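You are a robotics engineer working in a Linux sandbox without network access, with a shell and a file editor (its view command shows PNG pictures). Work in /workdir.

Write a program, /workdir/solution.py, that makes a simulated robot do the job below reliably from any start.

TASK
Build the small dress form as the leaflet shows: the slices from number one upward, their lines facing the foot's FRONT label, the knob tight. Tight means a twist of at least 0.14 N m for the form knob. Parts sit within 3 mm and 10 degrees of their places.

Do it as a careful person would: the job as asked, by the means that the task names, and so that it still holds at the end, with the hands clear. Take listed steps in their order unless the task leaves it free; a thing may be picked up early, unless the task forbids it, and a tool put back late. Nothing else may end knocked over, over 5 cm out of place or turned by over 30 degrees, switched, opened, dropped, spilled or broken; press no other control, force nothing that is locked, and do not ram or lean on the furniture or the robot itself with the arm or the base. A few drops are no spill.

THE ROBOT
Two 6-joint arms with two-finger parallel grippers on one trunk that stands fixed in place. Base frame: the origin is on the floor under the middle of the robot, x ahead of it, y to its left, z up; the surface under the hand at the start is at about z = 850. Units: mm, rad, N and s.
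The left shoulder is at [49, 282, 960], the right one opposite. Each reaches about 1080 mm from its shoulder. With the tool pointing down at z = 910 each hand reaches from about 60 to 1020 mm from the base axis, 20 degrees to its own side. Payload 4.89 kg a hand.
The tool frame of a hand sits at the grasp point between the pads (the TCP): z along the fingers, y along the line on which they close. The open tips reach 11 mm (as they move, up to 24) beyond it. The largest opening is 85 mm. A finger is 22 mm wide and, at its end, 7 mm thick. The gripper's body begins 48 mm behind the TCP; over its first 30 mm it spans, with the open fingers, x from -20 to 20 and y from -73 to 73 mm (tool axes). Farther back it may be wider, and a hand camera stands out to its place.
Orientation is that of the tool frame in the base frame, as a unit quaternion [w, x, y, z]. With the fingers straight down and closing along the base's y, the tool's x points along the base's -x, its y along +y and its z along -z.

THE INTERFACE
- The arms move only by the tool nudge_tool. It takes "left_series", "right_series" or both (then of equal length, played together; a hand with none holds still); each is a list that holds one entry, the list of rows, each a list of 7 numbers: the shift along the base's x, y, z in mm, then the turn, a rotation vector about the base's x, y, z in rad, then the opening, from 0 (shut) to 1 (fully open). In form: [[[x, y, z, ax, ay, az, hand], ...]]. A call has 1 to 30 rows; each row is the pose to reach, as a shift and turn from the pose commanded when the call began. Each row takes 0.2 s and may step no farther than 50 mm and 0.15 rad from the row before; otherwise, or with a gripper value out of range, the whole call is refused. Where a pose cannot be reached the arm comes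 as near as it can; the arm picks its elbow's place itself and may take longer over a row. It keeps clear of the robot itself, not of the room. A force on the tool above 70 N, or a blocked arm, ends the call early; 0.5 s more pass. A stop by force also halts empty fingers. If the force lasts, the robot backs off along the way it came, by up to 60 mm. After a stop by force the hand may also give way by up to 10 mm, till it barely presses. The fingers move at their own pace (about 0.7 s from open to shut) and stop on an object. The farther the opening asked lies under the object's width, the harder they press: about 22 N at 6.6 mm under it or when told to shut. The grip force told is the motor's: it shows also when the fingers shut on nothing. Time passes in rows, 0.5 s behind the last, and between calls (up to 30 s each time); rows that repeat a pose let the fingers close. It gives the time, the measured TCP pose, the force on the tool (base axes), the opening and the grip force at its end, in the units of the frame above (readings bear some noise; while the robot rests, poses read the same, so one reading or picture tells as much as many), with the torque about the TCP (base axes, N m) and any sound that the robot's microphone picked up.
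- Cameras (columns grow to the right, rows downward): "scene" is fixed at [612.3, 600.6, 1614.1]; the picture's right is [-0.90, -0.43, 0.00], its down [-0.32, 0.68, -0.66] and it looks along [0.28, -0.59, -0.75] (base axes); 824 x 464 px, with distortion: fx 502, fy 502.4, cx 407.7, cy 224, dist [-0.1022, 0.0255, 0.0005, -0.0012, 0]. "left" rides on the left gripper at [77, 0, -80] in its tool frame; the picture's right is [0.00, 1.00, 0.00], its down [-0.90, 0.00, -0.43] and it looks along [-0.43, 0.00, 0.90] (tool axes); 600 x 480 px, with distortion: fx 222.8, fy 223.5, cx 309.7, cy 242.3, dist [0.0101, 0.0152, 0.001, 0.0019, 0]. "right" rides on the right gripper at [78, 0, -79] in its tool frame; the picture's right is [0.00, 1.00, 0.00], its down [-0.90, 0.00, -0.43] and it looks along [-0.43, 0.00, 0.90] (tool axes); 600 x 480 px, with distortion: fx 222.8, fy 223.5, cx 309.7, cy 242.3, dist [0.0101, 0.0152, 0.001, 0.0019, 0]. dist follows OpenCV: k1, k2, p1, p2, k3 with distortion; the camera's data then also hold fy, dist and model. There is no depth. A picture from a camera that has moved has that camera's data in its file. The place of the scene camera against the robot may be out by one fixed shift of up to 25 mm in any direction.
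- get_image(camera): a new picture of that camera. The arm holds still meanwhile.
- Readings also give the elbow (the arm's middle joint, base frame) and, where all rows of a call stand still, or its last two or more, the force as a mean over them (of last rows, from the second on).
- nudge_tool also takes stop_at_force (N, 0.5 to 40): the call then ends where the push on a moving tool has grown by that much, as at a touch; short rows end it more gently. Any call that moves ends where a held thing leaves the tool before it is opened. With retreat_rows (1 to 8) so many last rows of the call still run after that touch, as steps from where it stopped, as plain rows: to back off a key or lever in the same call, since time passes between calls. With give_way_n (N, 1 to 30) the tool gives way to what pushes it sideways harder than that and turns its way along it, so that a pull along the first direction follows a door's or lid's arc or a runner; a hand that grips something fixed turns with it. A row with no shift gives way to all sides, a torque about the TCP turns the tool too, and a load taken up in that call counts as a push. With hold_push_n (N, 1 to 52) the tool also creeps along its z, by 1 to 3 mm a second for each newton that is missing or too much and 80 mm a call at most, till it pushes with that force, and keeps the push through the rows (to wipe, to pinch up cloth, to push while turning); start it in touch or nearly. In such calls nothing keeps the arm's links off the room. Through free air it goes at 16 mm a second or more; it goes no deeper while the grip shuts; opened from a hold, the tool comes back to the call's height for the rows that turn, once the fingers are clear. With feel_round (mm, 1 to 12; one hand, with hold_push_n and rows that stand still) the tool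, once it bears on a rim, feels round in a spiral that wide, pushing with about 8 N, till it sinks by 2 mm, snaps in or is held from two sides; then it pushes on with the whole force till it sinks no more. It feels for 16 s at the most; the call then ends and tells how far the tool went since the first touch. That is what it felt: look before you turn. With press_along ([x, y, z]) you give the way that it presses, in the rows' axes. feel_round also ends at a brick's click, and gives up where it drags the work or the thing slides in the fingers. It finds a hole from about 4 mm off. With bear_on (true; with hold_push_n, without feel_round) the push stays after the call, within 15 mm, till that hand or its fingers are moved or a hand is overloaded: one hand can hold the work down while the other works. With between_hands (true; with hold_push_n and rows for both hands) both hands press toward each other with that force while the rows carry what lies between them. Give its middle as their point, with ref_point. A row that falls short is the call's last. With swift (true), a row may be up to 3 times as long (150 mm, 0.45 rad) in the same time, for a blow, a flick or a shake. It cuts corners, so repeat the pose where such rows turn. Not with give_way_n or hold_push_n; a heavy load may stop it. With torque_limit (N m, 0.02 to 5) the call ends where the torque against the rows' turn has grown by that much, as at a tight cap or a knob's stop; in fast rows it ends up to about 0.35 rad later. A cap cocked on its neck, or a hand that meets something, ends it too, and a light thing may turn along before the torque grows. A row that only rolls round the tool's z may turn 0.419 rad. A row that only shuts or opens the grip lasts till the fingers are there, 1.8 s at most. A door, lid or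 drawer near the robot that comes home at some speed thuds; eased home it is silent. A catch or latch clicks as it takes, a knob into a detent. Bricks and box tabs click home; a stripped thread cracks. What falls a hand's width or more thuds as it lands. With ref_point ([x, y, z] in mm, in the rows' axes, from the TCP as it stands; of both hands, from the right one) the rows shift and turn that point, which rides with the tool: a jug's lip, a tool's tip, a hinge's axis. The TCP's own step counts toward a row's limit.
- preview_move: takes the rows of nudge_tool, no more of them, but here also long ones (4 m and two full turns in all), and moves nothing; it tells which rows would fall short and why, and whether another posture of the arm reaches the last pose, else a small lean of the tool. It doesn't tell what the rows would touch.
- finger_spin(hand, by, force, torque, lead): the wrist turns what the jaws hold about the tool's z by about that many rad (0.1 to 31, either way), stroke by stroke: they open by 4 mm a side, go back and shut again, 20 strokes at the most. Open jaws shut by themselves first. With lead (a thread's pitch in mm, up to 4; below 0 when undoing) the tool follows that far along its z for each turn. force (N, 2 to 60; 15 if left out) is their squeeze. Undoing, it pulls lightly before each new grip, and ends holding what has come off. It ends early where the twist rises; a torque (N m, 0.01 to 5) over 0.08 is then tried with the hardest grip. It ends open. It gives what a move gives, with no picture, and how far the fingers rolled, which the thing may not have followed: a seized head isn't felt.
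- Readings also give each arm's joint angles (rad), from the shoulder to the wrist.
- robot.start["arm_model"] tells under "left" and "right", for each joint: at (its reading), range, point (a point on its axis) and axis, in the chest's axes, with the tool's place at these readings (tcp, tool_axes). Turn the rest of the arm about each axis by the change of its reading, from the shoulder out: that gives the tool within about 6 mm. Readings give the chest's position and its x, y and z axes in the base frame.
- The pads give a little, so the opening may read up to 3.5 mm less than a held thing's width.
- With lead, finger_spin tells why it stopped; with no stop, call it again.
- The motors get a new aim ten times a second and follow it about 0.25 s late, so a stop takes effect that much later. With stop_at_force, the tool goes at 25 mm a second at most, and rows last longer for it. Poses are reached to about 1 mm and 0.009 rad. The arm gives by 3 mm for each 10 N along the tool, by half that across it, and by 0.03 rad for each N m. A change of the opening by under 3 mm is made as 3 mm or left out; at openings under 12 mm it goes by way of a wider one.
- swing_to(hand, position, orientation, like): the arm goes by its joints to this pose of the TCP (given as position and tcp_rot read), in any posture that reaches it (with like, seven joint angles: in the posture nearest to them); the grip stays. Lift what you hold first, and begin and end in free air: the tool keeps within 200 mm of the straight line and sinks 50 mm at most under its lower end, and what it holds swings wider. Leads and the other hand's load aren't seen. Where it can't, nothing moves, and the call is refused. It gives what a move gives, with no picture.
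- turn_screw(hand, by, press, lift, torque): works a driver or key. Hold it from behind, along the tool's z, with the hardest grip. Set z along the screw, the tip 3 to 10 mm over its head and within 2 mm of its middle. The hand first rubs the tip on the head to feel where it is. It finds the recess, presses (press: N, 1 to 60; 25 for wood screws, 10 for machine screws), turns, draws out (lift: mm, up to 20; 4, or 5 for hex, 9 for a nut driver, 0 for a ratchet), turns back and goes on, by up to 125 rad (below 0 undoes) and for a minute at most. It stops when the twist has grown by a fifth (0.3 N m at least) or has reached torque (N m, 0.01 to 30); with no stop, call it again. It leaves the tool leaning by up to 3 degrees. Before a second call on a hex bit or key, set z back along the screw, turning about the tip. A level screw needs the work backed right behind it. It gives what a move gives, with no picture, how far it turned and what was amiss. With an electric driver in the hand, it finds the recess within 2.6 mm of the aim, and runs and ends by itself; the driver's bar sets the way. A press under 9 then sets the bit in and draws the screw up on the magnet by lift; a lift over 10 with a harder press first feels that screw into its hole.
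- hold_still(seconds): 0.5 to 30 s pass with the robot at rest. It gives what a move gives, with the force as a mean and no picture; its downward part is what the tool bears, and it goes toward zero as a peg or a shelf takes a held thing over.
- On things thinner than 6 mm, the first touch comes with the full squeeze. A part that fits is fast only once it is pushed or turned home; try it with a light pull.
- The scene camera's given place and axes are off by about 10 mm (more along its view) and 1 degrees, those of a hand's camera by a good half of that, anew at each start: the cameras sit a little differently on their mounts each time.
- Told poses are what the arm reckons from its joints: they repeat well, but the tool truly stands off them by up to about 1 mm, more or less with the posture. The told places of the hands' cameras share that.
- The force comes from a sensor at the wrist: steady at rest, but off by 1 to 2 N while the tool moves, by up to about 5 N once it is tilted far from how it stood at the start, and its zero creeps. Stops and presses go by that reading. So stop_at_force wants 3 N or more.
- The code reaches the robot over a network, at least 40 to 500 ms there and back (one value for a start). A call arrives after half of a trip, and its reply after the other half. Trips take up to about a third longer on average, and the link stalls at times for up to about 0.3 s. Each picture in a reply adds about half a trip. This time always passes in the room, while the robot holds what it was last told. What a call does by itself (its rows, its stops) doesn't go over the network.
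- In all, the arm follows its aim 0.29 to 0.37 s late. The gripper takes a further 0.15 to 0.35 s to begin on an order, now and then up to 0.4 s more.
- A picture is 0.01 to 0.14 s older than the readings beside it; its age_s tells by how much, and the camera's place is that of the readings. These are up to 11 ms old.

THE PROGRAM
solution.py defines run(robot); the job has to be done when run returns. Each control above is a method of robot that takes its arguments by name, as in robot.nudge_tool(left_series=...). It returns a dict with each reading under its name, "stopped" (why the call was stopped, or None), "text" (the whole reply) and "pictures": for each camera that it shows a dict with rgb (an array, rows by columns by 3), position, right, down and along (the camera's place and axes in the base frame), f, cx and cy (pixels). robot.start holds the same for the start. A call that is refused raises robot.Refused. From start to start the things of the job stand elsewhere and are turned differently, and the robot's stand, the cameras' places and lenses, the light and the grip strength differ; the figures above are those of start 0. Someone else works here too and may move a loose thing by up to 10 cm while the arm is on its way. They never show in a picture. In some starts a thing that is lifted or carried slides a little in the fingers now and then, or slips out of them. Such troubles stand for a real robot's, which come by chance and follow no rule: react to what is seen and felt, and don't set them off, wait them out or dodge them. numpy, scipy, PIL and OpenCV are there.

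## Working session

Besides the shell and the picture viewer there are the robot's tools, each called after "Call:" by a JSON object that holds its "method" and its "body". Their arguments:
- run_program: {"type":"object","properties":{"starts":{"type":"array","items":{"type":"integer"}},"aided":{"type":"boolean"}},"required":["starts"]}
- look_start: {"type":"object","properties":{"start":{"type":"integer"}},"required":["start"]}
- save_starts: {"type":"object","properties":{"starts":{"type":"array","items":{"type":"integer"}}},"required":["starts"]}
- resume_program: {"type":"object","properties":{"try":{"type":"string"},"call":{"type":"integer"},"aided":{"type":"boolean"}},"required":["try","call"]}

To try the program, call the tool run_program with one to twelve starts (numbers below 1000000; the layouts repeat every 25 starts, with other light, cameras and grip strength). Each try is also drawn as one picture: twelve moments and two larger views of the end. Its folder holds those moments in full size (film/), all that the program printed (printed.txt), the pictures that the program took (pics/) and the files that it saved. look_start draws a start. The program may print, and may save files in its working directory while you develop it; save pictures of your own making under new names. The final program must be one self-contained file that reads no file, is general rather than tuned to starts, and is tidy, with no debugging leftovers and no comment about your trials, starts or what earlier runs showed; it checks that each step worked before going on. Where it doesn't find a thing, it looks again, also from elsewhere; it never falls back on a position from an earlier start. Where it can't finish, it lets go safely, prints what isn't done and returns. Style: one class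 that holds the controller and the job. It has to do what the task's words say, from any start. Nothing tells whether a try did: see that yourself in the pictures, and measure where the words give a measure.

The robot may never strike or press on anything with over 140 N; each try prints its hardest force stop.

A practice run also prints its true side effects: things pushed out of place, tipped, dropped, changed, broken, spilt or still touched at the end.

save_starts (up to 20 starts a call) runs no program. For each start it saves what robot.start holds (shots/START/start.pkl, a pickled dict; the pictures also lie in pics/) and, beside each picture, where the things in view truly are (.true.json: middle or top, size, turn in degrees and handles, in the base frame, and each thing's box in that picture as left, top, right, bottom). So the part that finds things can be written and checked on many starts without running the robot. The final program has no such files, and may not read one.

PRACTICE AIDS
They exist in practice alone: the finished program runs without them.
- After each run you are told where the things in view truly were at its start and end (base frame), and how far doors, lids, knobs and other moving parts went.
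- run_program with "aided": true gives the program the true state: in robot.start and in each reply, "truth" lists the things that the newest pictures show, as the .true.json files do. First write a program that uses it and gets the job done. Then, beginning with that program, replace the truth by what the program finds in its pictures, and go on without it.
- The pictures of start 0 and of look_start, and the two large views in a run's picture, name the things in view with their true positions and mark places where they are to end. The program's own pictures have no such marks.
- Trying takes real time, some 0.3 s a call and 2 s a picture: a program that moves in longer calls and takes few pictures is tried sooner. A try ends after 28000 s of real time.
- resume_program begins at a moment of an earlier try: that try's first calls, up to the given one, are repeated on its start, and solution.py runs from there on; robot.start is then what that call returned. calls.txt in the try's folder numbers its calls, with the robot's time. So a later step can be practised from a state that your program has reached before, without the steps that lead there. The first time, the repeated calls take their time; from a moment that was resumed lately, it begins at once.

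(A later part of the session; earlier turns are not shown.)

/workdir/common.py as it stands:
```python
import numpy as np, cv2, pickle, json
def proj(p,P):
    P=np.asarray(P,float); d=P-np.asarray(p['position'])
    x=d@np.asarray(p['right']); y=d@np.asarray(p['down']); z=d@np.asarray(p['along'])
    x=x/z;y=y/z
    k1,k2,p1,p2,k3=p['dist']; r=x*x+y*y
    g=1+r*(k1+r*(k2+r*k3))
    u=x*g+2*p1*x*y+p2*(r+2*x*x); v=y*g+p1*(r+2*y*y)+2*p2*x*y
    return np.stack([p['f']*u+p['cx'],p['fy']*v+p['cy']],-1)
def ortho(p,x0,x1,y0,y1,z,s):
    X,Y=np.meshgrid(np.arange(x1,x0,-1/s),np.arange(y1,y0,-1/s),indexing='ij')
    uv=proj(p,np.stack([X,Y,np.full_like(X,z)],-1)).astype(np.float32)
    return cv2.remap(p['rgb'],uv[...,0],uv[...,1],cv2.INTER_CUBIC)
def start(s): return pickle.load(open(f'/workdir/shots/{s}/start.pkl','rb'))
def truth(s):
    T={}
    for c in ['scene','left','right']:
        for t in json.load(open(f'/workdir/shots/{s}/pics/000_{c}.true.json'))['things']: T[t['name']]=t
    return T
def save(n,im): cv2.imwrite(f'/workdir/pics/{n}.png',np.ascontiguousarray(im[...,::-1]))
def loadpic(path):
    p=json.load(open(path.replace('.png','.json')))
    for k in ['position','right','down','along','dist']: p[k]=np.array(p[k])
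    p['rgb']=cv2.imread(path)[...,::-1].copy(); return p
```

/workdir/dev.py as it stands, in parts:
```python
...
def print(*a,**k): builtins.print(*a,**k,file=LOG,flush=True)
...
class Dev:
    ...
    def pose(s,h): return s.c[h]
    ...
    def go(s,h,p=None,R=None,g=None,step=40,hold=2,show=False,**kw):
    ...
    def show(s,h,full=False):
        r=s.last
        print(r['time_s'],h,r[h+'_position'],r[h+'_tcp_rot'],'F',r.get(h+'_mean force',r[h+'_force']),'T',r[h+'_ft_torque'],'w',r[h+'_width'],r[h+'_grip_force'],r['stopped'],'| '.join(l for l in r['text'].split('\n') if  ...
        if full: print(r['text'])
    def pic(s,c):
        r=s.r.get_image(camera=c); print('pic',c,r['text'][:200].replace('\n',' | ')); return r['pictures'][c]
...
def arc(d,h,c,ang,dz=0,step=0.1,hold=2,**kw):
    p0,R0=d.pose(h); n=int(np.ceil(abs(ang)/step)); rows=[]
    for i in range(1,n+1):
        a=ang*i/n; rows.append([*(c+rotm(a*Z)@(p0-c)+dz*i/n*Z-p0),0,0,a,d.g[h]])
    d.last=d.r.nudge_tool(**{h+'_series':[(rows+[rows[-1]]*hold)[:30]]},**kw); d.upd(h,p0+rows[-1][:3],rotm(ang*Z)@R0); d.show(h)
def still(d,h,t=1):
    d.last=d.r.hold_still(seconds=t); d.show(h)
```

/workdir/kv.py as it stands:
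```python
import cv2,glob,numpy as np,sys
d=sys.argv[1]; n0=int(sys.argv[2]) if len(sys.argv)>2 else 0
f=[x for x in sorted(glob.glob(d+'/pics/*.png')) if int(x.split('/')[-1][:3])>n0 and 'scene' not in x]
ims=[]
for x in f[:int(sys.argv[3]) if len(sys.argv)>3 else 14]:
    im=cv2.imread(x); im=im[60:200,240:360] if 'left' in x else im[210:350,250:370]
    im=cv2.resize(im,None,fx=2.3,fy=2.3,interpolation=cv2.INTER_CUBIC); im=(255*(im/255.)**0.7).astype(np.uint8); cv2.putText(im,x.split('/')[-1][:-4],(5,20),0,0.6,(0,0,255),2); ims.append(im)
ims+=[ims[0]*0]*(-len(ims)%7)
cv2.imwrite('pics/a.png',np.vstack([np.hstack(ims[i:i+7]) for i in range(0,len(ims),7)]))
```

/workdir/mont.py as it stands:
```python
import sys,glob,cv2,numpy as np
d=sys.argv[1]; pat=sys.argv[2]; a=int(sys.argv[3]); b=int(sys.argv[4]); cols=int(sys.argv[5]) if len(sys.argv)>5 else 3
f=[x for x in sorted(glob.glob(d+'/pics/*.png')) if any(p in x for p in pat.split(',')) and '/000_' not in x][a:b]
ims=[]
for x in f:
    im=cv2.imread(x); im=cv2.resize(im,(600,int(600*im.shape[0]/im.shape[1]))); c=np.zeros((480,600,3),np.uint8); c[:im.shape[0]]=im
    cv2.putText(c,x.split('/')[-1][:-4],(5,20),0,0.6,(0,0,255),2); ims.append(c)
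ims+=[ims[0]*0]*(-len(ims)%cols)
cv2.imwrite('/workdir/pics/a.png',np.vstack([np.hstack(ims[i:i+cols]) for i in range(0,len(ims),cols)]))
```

Call:
{"method": "resume_program", "body": {"try": "013_start1", "call": 54}}

```text
start 1: the program ran to its end; ended at 314 s after 84 calls; force stops 0; side effects: none; picture: runs/014_start1/film.png
truly, at the start (base frame, mm): form pole middle [729.0, -86.0, 875.0], turned 0.0 degrees; form stem middle [989.0, 68.0, 860.0], turned -81.0 degrees; hem plate middle [721.0, 107.0, 864.0], turned -1.0 degrees; black cork slice middle [821.0, -338.0, 865.0], turned -90.0 degrees; purple cork slice middle [911.0, 178.0, 865.0], turned -90.0 degrees; blue cork slice middle [822.0, -454.0, 865.0], turned -90.0 degrees; teal cork slice middle [926.0, 296.0, 865.0], turned 28.0 degrees; green cork slice middle [821.0, -233.0, 865.0], turned -54.0 degrees; yellow cork slice middle [730.0, 178.0, 865.0], turned -90.0 degrees; orange cork slice middle [748.0, -429.0, 865.0], turned 75.0 degrees; red cork slice middle [730.0, 294.0, 865.0], turned -90.0 degrees; pink cork slice middle [903.0, -454.0, 865.0], turned -90.0 degrees; beige cork slice middle [817.0, 178.0, 865.0], turned -90.0 degrees; grey cork slice middle [732.0, -338.0, 865.0], turned -90.0 degrees; cream cork slice middle [834.0, 290.0, 865.0], turned -74.0 degrees; white cork slice middle [903.0, -368.0, 865.0], turned 35.0 degrees
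truly, at the end (base frame, mm): form pole middle [855.0, -80.0, 1001.0], turned 87.0 degrees; form stem middle [989.0, 68.0, 860.0], turned -81.0 degrees; hem plate middle [721.0, 107.0, 864.0], turned -1.0 degrees; black cork slice middle [821.0, -338.0, 865.0], turned -90.0 degrees; blue cork slice middle [822.0, -454.0, 865.0], turned -90.0 degrees; green cork slice middle [821.0, -233.0, 865.0], turned -54.0 degrees; orange cork slice middle [748.0, -430.0, 865.0], turned 75.0 degrees; red cork slice middle [730.0, 294.0, 865.0], turned -90.0 degrees; pink cork slice middle [903.0, -454.0, 865.0], turned -90.0 degrees; grey cork slice middle [732.0, -338.0, 865.0], turned -90.0 degrees; cream cork slice middle [834.0, 290.0, 865.0], turned -74.0 degrees; white cork slice middle [903.0, -368.0, 865.0], turned 35.0 degrees; form neck middle [960.0, -211.0, 863.0], turned -104.0 degrees; brass neck cap middle [925.0, 86.0, 863.0], turned 63.0 degrees; form knob middle [855.0, -80.0, 1137.0], turned 6.0 degrees; dress form foot middle [855.0, -80.0, 876.0], turned -90.0 degrees
```

```bash
cd /workdir; D=$(ls -d runs/* | tail -1); grep -v ^pic $D/log.txt | sed 's/\[[^]]*\] F/F/; s/right //' | cut -c1-130 | head -60;  python3 kv.py $D 0
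```

```text
104.0 [845.8, -79.8, 1155.7] F [0.26, -1.48, -0.06] T [0.17, 0.03, 0.12] w 26.9 30.8 None 
105.3 [845.5, -79.7, 1155.7] F [0.2, -1.5, 0.3] T [0.15, -0.04, 0.1] w 26.9 31.1 stopped in row 3 (right hand): the force on the t
106.9 [845.6, -79.7, 1155.7] F [0.4, -1.53, 0.23] T [0.15, 0.0, 0.11] w 26.9 30.5 None 
109.8 [847.8, -75.1, 1155.5] F [0.6, -1.64, -0.27] T [0.24, 0.01, 0.09] w 26.9 31.6 None 
111.8 [847.8, -75.1, 1155.4] F [0.73, -1.83, -0.44] T [0.13, 0.06, 0.04] w 42.7 0.2 None 
115.0 [847.6, -87.5, 1156.2] F [-0.32, -1.1, 0.76] T [0.1, 0.04, 0.04] w 42.7 0.1 None 
117.5 [847.6, -87.4, 1156.1] F [0.07, -1.62, 0.83] T [0.09, 0.08, 0.04] w 26.9 31.3 None 
121.9 [847.2, -75.2, 1155.9] F [0.68, -0.53, 0.27] T [0.15, 0.0, -0.03] w 26.9 31.1 None 
123.9 [847.2, -75.2, 1155.8] F [0.58, -0.63, 0.01] T [0.05, 0.06, -0.04] w 42.3 0.0 None 
127.0 [847.5, -87.7, 1155.5] F [-0.78, -1.14, 0.81] T [0.06, -0.02, -0.01] w 42.3 0.1 None 
129.4 [847.5, -87.7, 1155.6] F [-0.66, -1.44, 0.68] T [0.05, -0.03, -0.02] w 26.9 30.8 None 
133.8 [847.7, -74.7, 1155.4] F [0.31, -1.14, 0.01] T [0.08, 0.04, 0.0] w 26.2 30.7 None 
135.8 [847.7, -74.8, 1155.4] F [0.59, -0.98, -0.05] T [0.06, 0.03, -0.01] w 42.7 0.0 None 
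138.9 [847.7, -88.3, 1155.7] F [-0.66, -0.71, 0.81] T [0.01, 0.0, -0.02] w 42.7 0.0 None 
141.2 [847.7, -88.3, 1155.7] F [-0.54, -1.19, 1.1] T [0.01, 0.03, -0.01] w 26.9 31.1 None 
145.6 [847.7, -75.0, 1155.6] F [0.37, -0.94, -0.28] T [0.05, 0.02, 0.01] w 26.9 31.1 None 
147.6 [847.7, -75.0, 1155.5] F [0.88, -0.85, -0.01] T [0.06, 0.11, -0.04] w 42.7 0.1 None 
150.8 [847.7, -88.2, 1155.2] F [-0.61, -0.78, 1.02] T [0.04, 0.01, -0.01] w 42.7 0.1 None 
153.1 [847.7, -88.3, 1155.3] F [-0.57, -1.35, 1.17] T [0.04, 0.0, -0.01] w 26.9 31.4 None 
157.5 [847.7, -75.1, 1155.6] F [-0.08, -1.27, -0.47] T [0.11, -0.03, 0.07] w 26.9 30.7 None 
159.5 [847.7, -75.1, 1155.5] F [0.1, -1.5, -0.7] T [0.1, -0.03, 0.05] w 42.7 0.0 None 
162.7 [847.3, -88.1, 1155.8] F [-0.79, -0.67, 0.97] T [-0.01, 0.01, -0.04] w 42.7 0.1 None 
165.0 [847.3, -88.0, 1155.9] F [-0.81, -1.04, 1.08] T [0.0, -0.03, -0.04] w 26.9 30.9 None 
169.7 [846.7, -74.5, 1155.6] F [0.99, -0.99, 3.25] T [0.17, 0.03, 0.02] w 26.9 30.9 None 
171.9 [847.7, -74.9, 1154.8] F [1.54, -1.11, 0.62] T [0.11, 0.16, -0.05] w 42.7 0.1 None 
175.1 [847.7, -87.8, 1154.8] F [-0.58, -0.75, 0.88] T [0.02, 0.05, 0.0] w 42.7 0.1 None 
177.3 [847.5, -87.7, 1155.9] F [-0.67, -1.16, 0.73] T [0.04, -0.02, -0.03] w 26.9 30.2 None 
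182.0 [847.3, -74.7, 1155.7] F [0.44, -1.08, 1.55] T [0.04, 0.06, -0.01] w 26.9 30.7 None 
184.0 [847.3, -74.7, 1155.7] F [0.72, -1.01, -0.01] T [0.06, 0.08, -0.03] w 42.7 0.0 None 
187.2 [847.6, -88.0, 1155.5] F [-0.46, -0.86, 0.65] T [0.01, 0.02, -0.02] w 42.7 0.1 None 
190.1 [847.6, -87.9, 1155.5] F [-0.28, -1.02, 0.48] T [0.04, -0.01, -0.01] w 26.9 30.8 None 
194.5 [847.6, -74.7, 1155.4] F [0.49, -1.42, -0.13] T [0.13, 0.05, 0.06] w 26.9 30.9 None 
196.4 [847.6, -74.7, 1155.4] F [0.82, -1.5, -0.22] T [0.09, 0.05, 0.01] w 42.7 0.0 None 
199.6 [847.6, -88.4, 1155.2] F [-0.57, -0.32, 0.87] T [-0.04, 0.01, -0.06] w 42.7 0.0 None 
202.0 [847.7, -87.6, 1155.4] F [-0.74, -0.61, 0.49] T [-0.01, -0.05, -0.07] w 26.9 30.8 None 
207.2 [847.4, -75.3, 1155.5] F [0.6, -0.6, -0.32] T [0.01, 0.02, -0.05] w 26.9 30.7 None 
209.1 [847.4, -75.3, 1155.4] F [0.81, -0.81, -0.34] T [0.04, 0.06, -0.03] w 42.7 0.1 None 
212.3 [847.7, -88.0, 1154.8] F [-0.17, -0.64, 0.73] T [0.0, 0.08, 0.01] w 42.7 0.0 None 
214.8 [847.7, -88.0, 1154.9] F [-0.12, -1.13, 0.93] T [0.02, 0.04, 0.01] w 26.9 30.4 None 
219.6 [847.7, -74.9, 1154.6] F [0.31, -1.84, -0.51] T [0.14, 0.02, 0.08] w 26.9 30.4 None 
221.8 [847.7, -74.9, 1154.6] F [0.51, -1.87, -0.61] T [0.17, 0.05, 0.04] w 42.3 0.1 None 
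225.0 [847.7, -87.8, 1155.0] F [-0.77, -0.83, 1.25] T [0.02, 0.03, -0.04] w 42.7 0.0 None 
227.3 [847.6, -87.7, 1155.1] F [-0.8, -1.05, 1.13] T [0.01, 0.01, -0.03] w 26.9 31.4 None 
232.5 [847.6, -75.2, 1154.9] F [0.74, -1.25, -0.09] T [0.06, 0.06, 0.01] w 26.9 31.4 None 
234.5 [847.6, -75.2, 1154.9] F [0.95, -1.19, -0.29] T [0.07, 0.1, -0.02] w 42.7 0.1 None 
237.7 [847.5, -88.0, 1154.6] F [-0.54, -0.9, 0.95] T [0.03, 0.04, -0.01] w 42.7 0.0 None 
240.0 [847.5, -88.0, 1154.7] F [-0.34, -1.1, 0.97] T [0.02, 0.04, -0.01] w 26.9 30.9 None 
244.8 [847.9, -75.0, 1154.5] F [0.98, -1.62, -0.75] T [0.07, 0.04, 0.01] w 26.9 30.9 None 
246.7 [847.9, -75.0, 1154.4] F [1.19, -1.54, -0.92] T [0.09, 0.04, 0.0] w 42.7 0.1 None 
249.9 [848.0, -88.0, 1154.6] F [-0.65, -0.88, 0.76] T [0.01, 0.02, -0.03] w 42.7 0.0 None 
252.1 [847.9, -88.0, 1154.6] F [-0.66, -1.17, 1.19] T [0.01, 0.03, -0.02] w 26.9 30.9 None 
256.9 [847.7, -74.9, 1154.6] F [1.36, -1.04, -0.17] T [0.22, 0.1, -0.03] w 26.9 30.4 None 
259.0 [847.7, -74.9, 1154.6] F [1.55, -1.35, -0.3] T [0.08, 0.16, -0.07] w 42.7 0.1 None 
262.2 [847.6, -87.6, 1155.2] F [-0.42, -0.97, 0.8] T [0.06, 0.05, 0.02] w 42.7 0.1 None 
264.5 [847.6, -87.6, 1155.3] F [-0.33, -1.46, 0.93] T [0.08, 0.02, 0.02] w 26.9 30.6 None 
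269.3 [847.0, -75.0, 1154.6] F [1.01, -1.31, 2.74] T [0.13, 0.06, 0.02] w 26.9 31.3 None 
271.3 [847.2, -75.0, 1154.2] F [0.76, -1.64, 0.25] T [0.15, 0.05, 0.05] w 42.7 0.1 None 
274.4 [847.9, -87.7, 1154.6] F [-0.32, -0.86, 0.4] T [0.06, 0.03, 0.01] w 42.7 0.2 None 
276.8 [847.9, -87.7, 1154.7] F [-0.09, -1.28, 0.41] T [0.08, 0.03, 0.04] w 26.9 31.5 None 
281.6 [847.3, -74.4, 1154.8] F [0.85, -1.11, -0.21] T [0.15, 0.0, 0.02] w 26.9 30.6 None 
```

View /workdir/pics/a.png

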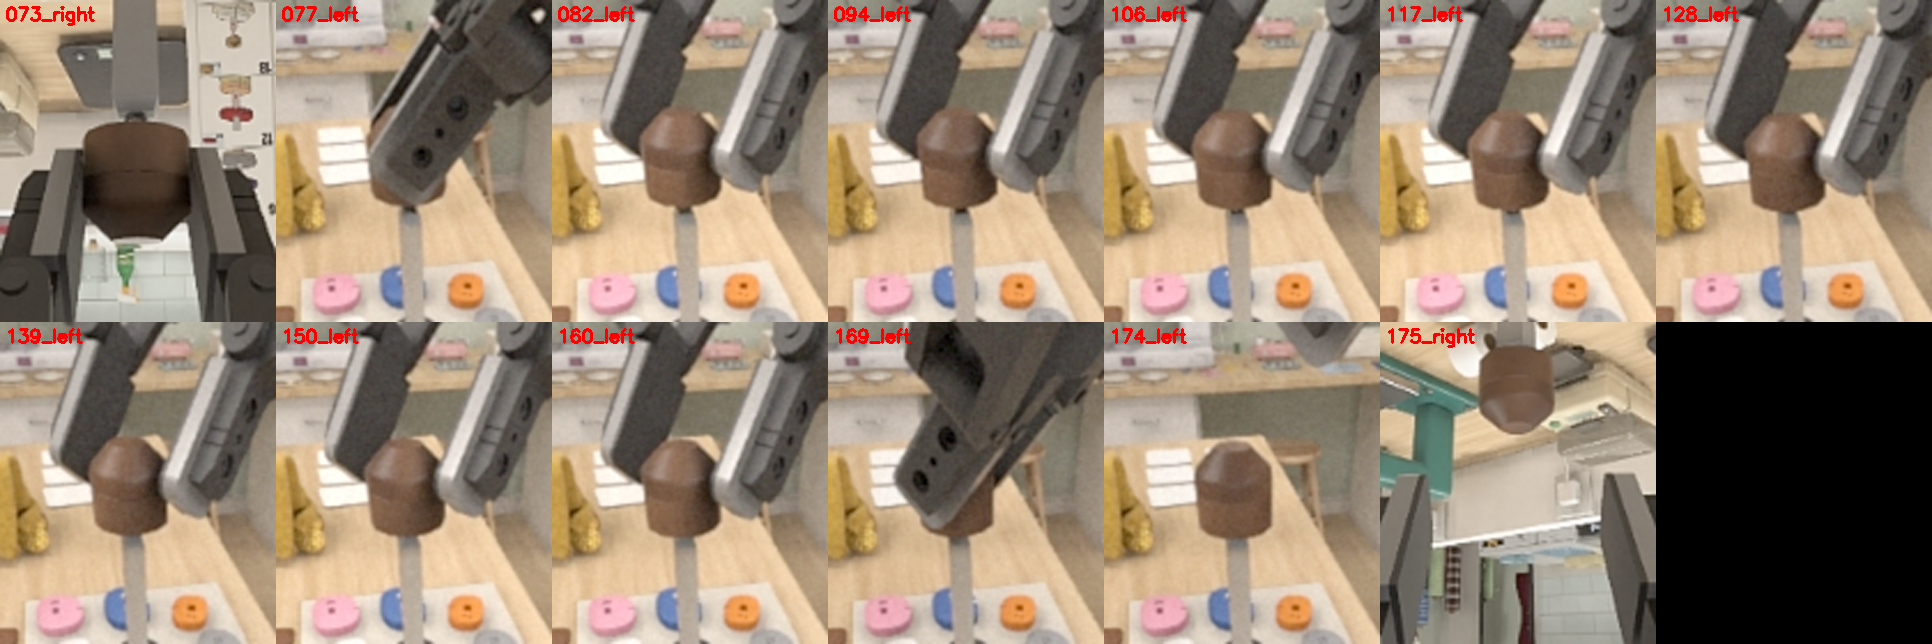

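```bash
cd /workdir; tail -12 runs/014_start1/calls.txt | head -8; cat > e4.py <<'E'
def run(robot):
    d=Dev(robot); h='right'
    d.last=robot.hold_still(seconds=0.5); d.g[h]=0; d.show(h)
    p,R=d.pose(h)
    c=p+15*R[:,2]
    for k in range(7):
        d.go(h,g=0.5,hold=3)
        arc(d,h,c,1.4,step=0.14)
        d.go(h,g=0,hold=4)
        for j in range(4):
            arc(d,h,c,-0.35,dz=-0.02,hold=5)
        d.pic('left')
    still(d,h); d.pic('left'); d.go(h,g=0.5,hold=4); still(d,h)
    d.go(h,d.pose(h)[0]-60*d.pose(h)[1][:,2]); d.pic('left'); d.pic(h)
E
cat kin.py dev.py e4.py > solution.py
```

```text
127 294.2 s nudge_tool
128 296.2 s nudge_tool
129 299.4 s nudge_tool
130 301.6 s nudge_tool
131 306.7 s nudge_tool
132 308.3 s hold_still
133 308.4 s get_image
134 310.6 s nudge_tool
```

Call:
{"method": "resume_program", "body": {"try": "014_start1", "call": 132}}

```text
start 1: the program ran to its end; ended at 442 s after 64 calls; force stops 0; side effects: none; picture: runs/015_start1/film.png
truly, at the start (base frame, mm): form pole middle [729.0, -86.0, 875.0], turned 0.0 degrees; form stem middle [989.0, 68.0, 860.0], turned -81.0 degrees; hem plate middle [721.0, 107.0, 864.0], turned -1.0 degrees; black cork slice middle [821.0, -338.0, 865.0], turned -90.0 degrees; purple cork slice middle [911.0, 178.0, 865.0], turned -90.0 degrees; blue cork slice middle [822.0, -454.0, 865.0], turned -90.0 degrees; teal cork slice middle [926.0, 296.0, 865.0], turned 28.0 degrees; green cork slice middle [821.0, -233.0, 865.0], turned -54.0 degrees; yellow cork slice middle [730.0, 178.0, 865.0], turned -90.0 degrees; orange cork slice middle [748.0, -429.0, 865.0], turned 75.0 degrees; red cork slice middle [730.0, 294.0, 865.0], turned -90.0 degrees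; pink cork slice middle [903.0, -454.0, 865.0], turned -90.0 degrees; beige cork slice middle [817.0, 178.0, 865.0], turned -90.0 degrees; grey cork slice middle [732.0, -338.0, 865.0], turned -90.0 degrees; cream cork slice middle [834.0, 290.0, 865.0], turned -74.0 degrees; white cork slice middle [903.0, -368.0, 865.0], turned 35.0 degrees
truly, at the end (base frame, mm): form pole middle [855.0, -80.0, 1001.0], turned 87.0 degrees; form stem middle [989.0, 68.0, 860.0], turned -81.0 degrees; hem plate middle [721.0, 107.0, 864.0], turned -1.0 degrees; black cork slice middle [821.0, -338.0, 865.0], turned -90.0 degrees; blue cork slice middle [822.0, -454.0, 865.0], turned -90.0 degrees; green cork slice middle [821.0, -233.0, 865.0], turned -54.0 degrees; orange cork slice middle [748.0, -430.0, 865.0], turned 75.0 degrees; red cork slice middle [730.0, 294.0, 865.0], turned -90.0 degrees; pink cork slice middle [903.0, -454.0, 865.0], turned -90.0 degrees; grey cork slice middle [732.0, -338.0, 865.0], turned -90.0 degrees; cream cork slice middle [834.0, 290.0, 865.0], turned -74.0 degrees; white cork slice middle [903.0, -368.0, 865.0], turned 35.0 degrees; form neck middle [961.0, -211.0, 863.0], turned -104.0 degrees; brass neck cap middle [925.0, 86.0, 863.0], turned 63.0 degrees; form knob middle [855.0, -80.0, 1135.0], turned 169.0 degrees; dress form foot middle [855.0, -80.0, 876.0], turned -91.0 degrees
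```

```bash
cd /workdir; D=$(ls -d runs/* | tail -1); grep -v ^pic $D/log.txt | sed 's/\[[^]]*\] F/F/; s/right //' | cut -c1-130 | grep -v "w 4[23].*None" | head -60;  python3 mont.py $D left 0 9 5; python3 -c "
import cv2; cv2.imwrite('pics/a.png',cv2.resize(cv2.imread('pics/a.png'),None,fx=.6,fy=.6,interpolation=cv2.INTER_AREA))"
```

```text
309.4 [847.6, -75.2, 1154.6] F [0.89, -1.64, -0.75] T [0.13, 0.03, 0.02] w 26.9 30.8 None 
316.9 [847.8, -87.5, 1154.2] F [-0.34, -1.7, 1.19] T [0.09, 0.04, 0.03] w 26.9 30.4 None 
319.5 [846.2, -84.6, 1154.0] F [0.4, -1.71, 0.55] T [0.1, 0.11, 0.09] w 26.9 31.0 None 
322.1 [845.7, -80.9, 1154.0] F [0.24, -1.86, 0.21] T [0.33, 0.07, 0.15] w 26.9 31.1 None 
324.6 [846.2, -77.7, 1154.1] F [0.43, -2.3, 0.15] T [0.2, 0.03, 0.13] w 26.9 30.4 None 
327.2 [847.6, -74.8, 1153.9] F [1.04, -1.28, -0.45] T [0.16, 0.0, 0.03] w 26.9 30.9 None 
334.9 [847.5, -87.2, 1154.5] F [-0.53, -0.58, 1.45] T [-0.05, 0.05, -0.05] w 26.9 30.5 None 
337.5 [846.0, -84.2, 1154.5] F [0.13, -2.32, 3.11] T [0.11, -0.01, 0.1] w 26.9 31.2 None 
340.0 [845.0, -81.3, 1154.6] F [0.99, -2.29, 3.45] T [0.25, 0.15, 0.17] w 26.9 31.1 None 
342.6 [845.4, -77.4, 1154.7] F [1.16, -1.85, 2.63] T [0.15, 0.03, 0.07] w 26.9 30.8 None 
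345.2 [847.8, -74.9, 1154.6] F [0.91, -1.77, 0.52] T [0.08, 0.07, 0.03] w 26.9 30.8 None 
352.6 [848.0, -87.7, 1154.2] F [0.16, -0.98, 1.43] T [0.0, 0.13, 0.02] w 26.9 31.1 None 
355.2 [846.5, -84.7, 1154.0] F [-0.14, -2.22, 1.4] T [0.16, 0.12, 0.15] w 26.9 31.0 None 
357.8 [845.8, -81.6, 1153.8] F [0.77, -1.85, -0.12] T [0.11, 0.06, 0.07] w 26.9 30.7 None 
360.4 [846.5, -77.7, 1154.0] F [0.59, -2.01, -0.13] T [0.1, 0.1, 0.07] w 26.9 30.9 None 
362.9 [847.6, -75.1, 1154.0] F [1.23, -1.46, -0.15] T [0.09, 0.12, -0.03] w 26.9 31.3 None 
370.6 [847.9, -87.2, 1154.0] F [-0.09, -0.9, 1.61] T [-0.06, 0.11, -0.01] w 26.9 30.5 None 
373.2 [846.6, -84.6, 1154.3] F [0.21, -2.3, 1.17] T [0.1, 0.16, 0.12] w 26.9 30.2 None 
375.7 [846.2, -81.3, 1154.2] F [1.19, -2.22, 0.38] T [0.16, 0.16, 0.13] w 26.9 30.7 None 
378.3 [846.4, -77.8, 1154.2] F [0.73, -2.03, 0.21] T [0.2, 0.07, 0.11] w 26.9 30.8 None 
380.9 [847.9, -74.8, 1153.8] F [1.19, -1.28, 0.31] T [0.09, 0.12, -0.01] w 26.9 30.7 None 
388.5 [848.1, -87.7, 1154.3] F [0.31, -1.0, 0.55] T [0.04, 0.09, 0.03] w 26.9 31.0 None 
391.1 [846.9, -84.7, 1154.3] F [0.7, -2.11, 1.2] T [0.14, 0.2, 0.16] w 26.9 30.9 None 
393.7 [846.3, -81.3, 1154.4] F [1.1, -2.47, 0.65] T [0.2, 0.17, 0.14] w 26.9 31.6 None 
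396.3 [846.3, -77.8, 1154.4] F [0.8, -1.97, 0.43] T [0.19, 0.1, 0.09] w 26.9 30.7 None 
398.8 [848.2, -75.3, 1154.4] F [0.98, -1.87, -0.05] T [0.14, 0.11, 0.01] w 26.9 30.7 None 
406.3 [848.1, -87.8, 1154.8] F [-0.49, -0.81, 0.91] T [-0.02, 0.04, -0.05] w 26.9 30.6 None 
408.9 [846.1, -85.0, 1154.6] F [0.8, -1.5, 4.09] T [0.08, 0.24, 0.1] w 26.9 31.0 None 
411.4 [845.3, -81.1, 1154.7] F [0.84, -1.81, 3.22] T [0.09, 0.13, 0.08] w 26.9 31.1 None 
414.0 [846.6, -77.5, 1154.5] F [0.55, -2.03, 3.08] T [0.15, 0.02, 0.1] w 26.9 30.5 None 
416.6 [848.0, -74.9, 1154.5] F [0.85, -1.41, 1.25] T [0.12, 0.05, 0.01] w 26.9 30.7 None 
424.4 [848.6, -87.7, 1154.5] F [-0.57, -1.21, 1.04] T [0.03, -0.01, -0.01] w 26.9 31.0 None 
427.0 [847.0, -84.5, 1154.6] F [1.12, -1.87, 0.72] T [0.13, 0.19, 0.12] w 26.9 30.6 None 
429.6 [846.1, -81.5, 1154.5] F [1.04, -2.45, 0.7] T [0.22, 0.19, 0.18] w 26.9 30.8 None 
432.2 [846.5, -77.8, 1154.5] F [0.98, -1.89, 0.7] T [0.17, 0.17, 0.07] w 26.9 30.8 None 
434.7 [848.5, -74.9, 1154.4] F [1.23, -1.05, 0.23] T [0.06, 0.09, -0.05] w 26.9 30.6 None 
436.5 [848.5, -75.0, 1154.4] F [1.26, -0.87, -0.05] T [0.05, 0.11, -0.06] w 26.9 30.9 None 
```

```bash
cd /workdir; tail -8 runs/015_start1/calls.txt | head -4; cat > e4.py <<'E'
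def run(robot):
    d=Dev(robot); h='right'
    d.last=robot.hold_still(seconds=0.5); d.g[h]=0; d.show(h)
    p,R=d.pose(h)
    c=p+15*R[:,2]
    for k in range(8):
        d.go(h,g=0.5,hold=3)
        arc(d,h,c,1.4,step=0.14,dz=-0.3)
        d.go(h,g=0,hold=4)
        for j in range(2):
            arc(d,h,c,-0.7,dz=-0.02,hold=5)
        d.pic('left')
    still(d,h); d.pic('left'); d.go(h,g=0.5,hold=4); still(d,h)
    d.go(h,d.pose(h)[0]-60*d.pose(h)[1][:,2]); d.pic('left'); d.pic(h)
E
cat kin.py dev.py e4.py > solution.py
```

```text
189 434.8 s get_image
190 436.5 s hold_still
191 436.5 s get_image
192 438.8 s nudge_tool
```

Call:
{"method": "resume_program", "body": {"try": "015_start1", "call": 190}}

```text
start 1: the program ran to its end; ended at 558 s after 56 calls; force stops 0; side effects: none; picture: runs/016_start1/film.png
truly, at the start (base frame, mm): form pole middle [729.0, -86.0, 875.0], turned 0.0 degrees; form stem middle [989.0, 68.0, 860.0], turned -81.0 degrees; hem plate middle [721.0, 107.0, 864.0], turned -1.0 degrees; black cork slice middle [821.0, -338.0, 865.0], turned -90.0 degrees; purple cork slice middle [911.0, 178.0, 865.0], turned -90.0 degrees; blue cork slice middle [822.0, -454.0, 865.0], turned -90.0 degrees; teal cork slice middle [926.0, 296.0, 865.0], turned 28.0 degrees; green cork slice middle [821.0, -233.0, 865.0], turned -54.0 degrees; yellow cork slice middle [730.0, 178.0, 865.0], turned -90.0 degrees; orange cork slice middle [748.0, -429.0, 865.0], turned 75.0 degrees; red cork slice middle [730.0, 294.0, 865.0], turned -90.0 degrees; pink cork slice middle [903.0, -454.0, 865.0], turned -90.0 degrees; beige cork slice middle [817.0, 178.0, 865.0], turned -90.0 degrees; grey cork slice middle [732.0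, -338.0, 865.0], turned -90.0 degrees; cream cork slice middle [834.0, 290.0, 865.0], turned -74.0 degrees; white cork slice middle [903.0, -368.0, 865.0], turned 35.0 degrees
truly, at the end (base frame, mm): form pole middle [860.0, -77.0, 1001.0], turned 83.0 degrees; form stem middle [989.0, 68.0, 860.0], turned -81.0 degrees; hem plate middle [721.0, 107.0, 864.0], turned -1.0 degrees; black cork slice middle [821.0, -338.0, 865.0], turned -90.0 degrees; blue cork slice middle [822.0, -454.0, 865.0], turned -90.0 degrees; green cork slice middle [821.0, -233.0, 865.0], turned -54.0 degrees; orange cork slice middle [748.0, -430.0, 865.0], turned 75.0 degrees; red cork slice middle [730.0, 294.0, 865.0], turned -90.0 degrees; pink cork slice middle [903.0, -454.0, 865.0], turned -90.0 degrees; grey cork slice middle [732.0, -338.0, 865.0], turned -90.0 degrees; cream cork slice middle [834.0, 290.0, 865.0], turned -74.0 degrees; white cork slice middle [903.0, -368.0, 865.0], turned 35.0 degrees; form neck middle [961.0, -211.0, 863.0], turned -104.0 degrees; brass neck cap middle [925.0, 86.0, 863.0], turned 63.0 degrees; form knob middle [864.0, -77.0, 1134.0], turned -125.0 degrees; dress form foot middle [858.0, -76.0, 876.0], turned -97.0 degrees
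```

```bash
cd /workdir; D=$(ls -d runs/* | tail -1); grep -v ^pic $D/log.txt | sed 's/\[[^]]*\] F/F/; s/right //' | cut -c1-130 | grep -v "w 4[23].*None" | head -60;  python3 mont.py $D left 0 10 5; python3 -c "
import cv2; cv2.imwrite('pics/a.png',cv2.resize(cv2.imread('pics/a.png'),None,fx=.6,fy=.6,interpolation=cv2.INTER_AREA))"
```

```text
437.5 [848.4, -74.9, 1154.5] F [1.28, -0.81, -0.05] T [0.05, 0.12, -0.06] w 26.9 30.8 None 
444.9 [848.3, -87.0, 1153.9] F [-0.74, -0.4, 1.59] T [-0.08, 0.06, -0.07] w 26.9 31.1 None 
448.0 [846.3, -81.0, 1153.9] F [0.54, -1.86, 0.4] T [0.28, 0.13, 0.14] w 26.9 30.6 None 
451.2 [848.1, -74.7, 1153.9] F [0.72, -1.53, 0.31] T [0.21, 0.03, 0.03] w 26.9 30.6 None 
458.7 [848.3, -87.5, 1153.7] F [-0.33, -0.9, 1.29] T [-0.02, 0.02, -0.03] w 26.9 31.0 None 
461.8 [846.5, -81.0, 1153.7] F [0.83, -2.12, 0.67] T [0.23, 0.15, 0.14] w 26.9 30.1 None 
465.0 [848.7, -74.6, 1153.6] F [0.79, -1.55, 0.04] T [0.13, 0.09, 0.02] w 26.9 30.9 None 
472.9 [848.2, -87.6, 1153.2] F [-0.54, -1.48, 1.43] T [0.02, 0.06, 0.0] w 26.9 30.8 None 
476.0 [846.3, -81.2, 1153.6] F [0.43, -1.56, 0.51] T [0.05, 0.11, 0.04] w 26.9 30.4 None 
479.2 [848.1, -75.2, 1153.2] F [0.78, -1.43, 0.08] T [0.14, 0.08, 0.01] w 26.9 31.0 None 
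486.7 [848.6, -87.4, 1153.6] F [-0.58, -0.87, 1.23] T [-0.03, 0.01, -0.05] w 26.9 30.6 None 
489.9 [845.7, -81.5, 1153.7] F [0.72, -1.83, 2.82] T [0.17, 0.01, 0.26] w 26.9 31.0 None 
493.0 [847.5, -74.6, 1154.4] F [0.09, -1.16, 3.02] T [0.06, 0.1, 0.11] w 25.9 31.2 None 
500.5 [848.4, -87.4, 1152.6] F [0.09, -0.35, 1.38] T [-0.1, 0.13, -0.05] w 26.9 30.4 None 
503.6 [845.6, -81.3, 1153.2] F [0.14, -1.81, 2.33] T [0.16, 0.09, 0.26] w 26.2 31.3 None 
506.8 [847.0, -74.1, 1156.4] F [-0.72, 0.41, 7.21] T [0.0, 0.01, -0.04] w 0.0 20.4 None 
516.0 [848.3, -87.9, 1151.9] F [-0.21, -0.82, 1.07] T [-0.03, 0.06, -0.03] w 26.9 30.4 None 
519.2 [845.2, -81.6, 1153.9] F [0.22, -1.99, 3.32] T [0.09, 0.22, 0.25] w 25.2 31.5 None 
521.8 [846.8, -73.3, 1156.2] F [-0.7, -0.17, 6.78] T [0.16, 0.23, -0.05] w 0.0 24.0 stopped in row 9 (right hand): the held thing 
529.5 [847.1, -89.2, 1156.5] F [-0.18, -0.95, 1.11] T [-0.04, 0.07, -0.04] w 25.2 31.3 None 
532.1 [843.1, -81.2, 1159.0] F [-0.6, -1.7, 1.5] T [0.14, 0.18, 0.1] w 0.0 25.1 stopped in row 8 (right hand): the held thing left
535.2 [845.3, -73.5, 1160.6] F [-0.5, -1.22, 3.54] T [0.09, 0.14, -0.02] w 0.0 25.1 None 
543.9 [846.8, -90.0, 1159.4] F [-0.36, -1.22, 1.75] T [0.05, 0.08, 0.02] w 0.0 24.7 None 
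547.1 [843.1, -81.9, 1159.4] F [0.01, -2.05, 3.08] T [0.16, 0.16, 0.07] w 0.0 25.2 None 
550.3 [846.5, -73.7, 1159.0] F [-0.62, -0.76, 1.29] T [-0.04, 0.1, -0.08] w 0.0 24.6 None 
552.0 [846.5, -73.7, 1159.1] F [-0.53, -0.59, 1.06] T [-0.05, 0.07, -0.08] w 0.0 25.6 None 
```

```bash
cd /workdir; python3 -c "
from common import *
np.set_printoptions(suppress=True,precision=3,linewidth=200)
for s in (0,7):
  st=start(s)
  for h in ('left','right'):
    m=st['arm_model'][h]
    print(s,h,st['chest position'],st['chest axes'])
    if s==0 or h=='left':
      for k in m: print('  ',k,m[k])
print(st.keys()); print({k:v for k,v in st['pictures']['left'].items() if k!='rgb'})
import os; print(os.cpu_count())
for s in range(25): print(s,start(s)['left_position'],start(s)['right_position'],end='; ')
"; grep -h "out of reach" runs/009_start1/log.txt runs/013_start1/log.txt | cut -c130-700
```

```text
0 left [0.1, 0.0, 960.0] [[1.0, 0.0, 0.0], [0.0, 1.0, 0.0], [0.0, 0.0, 1.0]]
   at [0.08255, -0.08744, 0.0, 1.6263, 1.53886, 1.57027, 0.08221]
   range [[-2.96706, 2.96706], [-1.65806, 1.95477], [0.0, 0.0], [0.03491, 2.86234], [-1.15192, 4.76475], [-2.96706, 2.96706], [-3.05433, 3.05433]]
   point [[60.0, 420.0, 0.0], [48.6, 282.5, 0.0], [48.6, 282.5, 0.0], [22.5, 416.1, 423.4], [412.9, 383.7, 435.9], [402.4, 257.2, 435.9], [502.1, 248.9, 335.9]]
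   axis [[0.0, 0.0, -1.0], [0.0825, 0.9966, 0.0], [0.0, 0.0, 0.0], [0.0825, 0.9966, 0.0], [-0.0825, -0.9966, 0.0], [0.9966, -0.0825, 0.0001], [-0.0001, 0.0005, 1.0]]
   slides [False, False, False, False, False, False, False]
   tcp [502.1, 248.8, 193.9]
   tool_axes [[-1.0, 0.0005, -0.0001], [0.0005, 1.0, -0.0005], [0.0001, -0.0005, -1.0]]
0 right [0.1, 0.0, 960.0] [[1.0, 0.0, 0.0], [0.0, 1.0, 0.0], [0.0, 0.0, 1.0]]
   at [0.08412, 0.23579, 0.0, 1.40691, 1.6434, 1.57097, 0.08412]
   range [[-2.96706, 2.96706], [-1.65806, 1.95477], [0.0, 0.0], [0.03491, 2.86234], [-1.15192, 4.76475], [-2.96706, 2.96706], [-3.05433, 3.05433]]
   point [[60.0, -420.0, 0.0], [48.4, -282.5, 0.0], [48.4, -282.5, 0.0], [158.3, -404.7, 413.2], [547.9, -371.8, 385.1], [537.3, -245.3, 385.1], [637.0, -236.9, 285.1]]
   axis [[0.0, 0.0, 1.0], [-0.0841, 0.9965, 0.0], [0.0, 0.0, 0.0], [-0.0841, 0.9965, 0.0], [0.0841, -0.9965, 0.0], [-0.9965, -0.0841, -0.0007], [0.0007, 0.0, -1.0]]
   slides [False, False, False, False, False, False, False]
   tcp [637.1, -236.9, 143.1]
   tool_axes [[-1.0, -0.0001, -0.0007], [-0.0001, 1.0, 0.0], [0.0007, 0.0, -1.0]]
7 left [0.2, -0.0, 960.1] [[1.0, 0.0, 0.0], [0.0, 1.0, 0.0], [0.0, 0.0, 1.0]]
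   at [-0.23632, -0.14486, 0.0, 1.80589, 1.66051, 1.57062, -0.23632]
   range [[-2.96706, 2.96706], [-1.65806, 1.95477], [0.0, 0.0], [0.03491, 2.86234], [-1.15192, 4.76475], [-2.96706, 2.96706], [-3.05433, 3.05433]]
   point [[60.0, 420.0, 0.0], [92.3, 285.8, 0.0], [92.3, 285.8, 0.0], [2.0, 398.8, 420.5], [381.5, 490.2, 385.2], [411.3, 366.8, 385.2], [508.5, 390.1, 285.2]]
   axis [[0.0, 0.0, -1.0], [-0.2341, 0.9722, 0.0], [0.0, 0.0, 0.0], [-0.2341, 0.9722, 0.0], [0.2341, -0.9722, 0.0], [0.9722, 0.2341, -0.0005], [0.0004, 0.0004, 1.0]]
   slides [False, False, False, False, False, False, False]
   tcp [508.4, 390.1, 143.1]
   tool_axes [[-1.0, 0.0001, 0.0004], [0.0001, 1.0, -0.0004], [-0.0004, -0.0004, -1.0]]
7 right [0.2, -0.0, 960.1] [[1.0, 0.0, 0.0], [0.0, 1.0, 0.0], [0.0, 0.0, 1.0]]
dict_keys(['stopped', 'text', 'time_s', 'left_position', 'left_tcp_rot', 'left_force', 'left_ft_torque', 'left_width', 'left_grip_force', 'left_joint angles', 'left_elbow', 'right_position', 'right_tcp_rot', 'right_force', 'right_ft_torque', 'right_width', 'right_grip_force', 'right_joint angles', 'right_elbow', 'chest position', 'chest axes', 'pictures', 'arm_model'])
{'position': array([ 432.6,  390.3, 1182.2]), 'right': array([ 0.   ,  1.   , -0.001]), 'down': array([0.903, 0.   , 0.429]), 'along': array([ 0.429, -0.001, -0.903]), 'f': 222.8, 'cx': 309.7, 'cy': 242.3, 'fy': 223.5, 'dist': array([0.01 , 0.015, 0.001, 0.002, 0.   ]), 'model': 'radial', 'age_s': 0.022}
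2
0 [502.1, 248.9, 1153.7] [637.2, -236.9, 1103.2]; 1 [600.2, 220.5, 1120.7] [501.9, -250.9, 1153.6]; 2 [530.7, 182.4, 1186.9] [500.5, -252.0, 1149.8]; 3 [577.6, 375.3, 1157.0] [466.9, -83.4, 1182.8]; 4 [498.0, 258.1, 1189.4] [546.5, -123.7, 1122.8]; 5 [615.3, 411.6, 1101.2] [548.8, -115.2, 1140.9]; 6 [629.8, 347.6, 1113.3] [464.2, -98.5, 1154.9]; 7 [508.5, 390.2, 1103.0] [531.1, -179.0, 1160.2]; 8 [511.9, 228.7, 1162.6] [542.3, -262.4, 1193.5]; 9 [604.9, 312.6, 1153.1] [529.7, -181.9, 1156.5]; 10 [484.9, 281.3, 1174.2] [533.9, -170.2, 1145.1]; 11 [498.8, 254.4, 1146.8] [546.7, -123.5, 1102.2]; 12 [521.7, 204.9, 1207.3] [520.4, -207.4, 1109.3]; 13 [512.2, 312.1, 1179.3] [531.1, -178.6, 1138.3]; 14 [517.2, 347.6, 1162.4] [463.1, -102.5, 1165.4]; 15 [520.1, 208.3, 1101.1] [450.6, -151.4, 1208.6]; 16 [498.6, 255.7, 1184.0] [469.2, -68.9, 1189.1]; 17 [515.8, 317.7, 1204.1] [537.7, -158.3, 1165.4]; 18 [579.1, 276.8, 1121.6] [522.9, -202.7, 1197.4]; 19 [607.1, 362.9, 1145.4] [549.9, -109.3, 1137.8]; 20 [575.6, 294.0, 1180.2] [540.7, -148.3, 1099.4]; 21 [606.2, 364.4, 1170.4] [533.1, -172.8, 1150.1]; 22 [503.9, 246.2, 1180.9] [446.2, -159.5, 1206.5]; 23 [541.6, 144.1, 1139.5] [506.5, -311.6, 1201.3]; 24 [545.6, 331.6, 1158.7] [550.4, -106.4, 1100.8];  hand out of reach, approached as far as the arm can: row 5 (row 5: joint 3 at its end (1 is at the shoulder); short by 5.0 mm and 0.07 rad)
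and out of reach, approached as far as the arm can: row 4 (row 4: joint 3 at its end (1 is at the shoulder); short by 3.0 mm and 0.052 rad)
```

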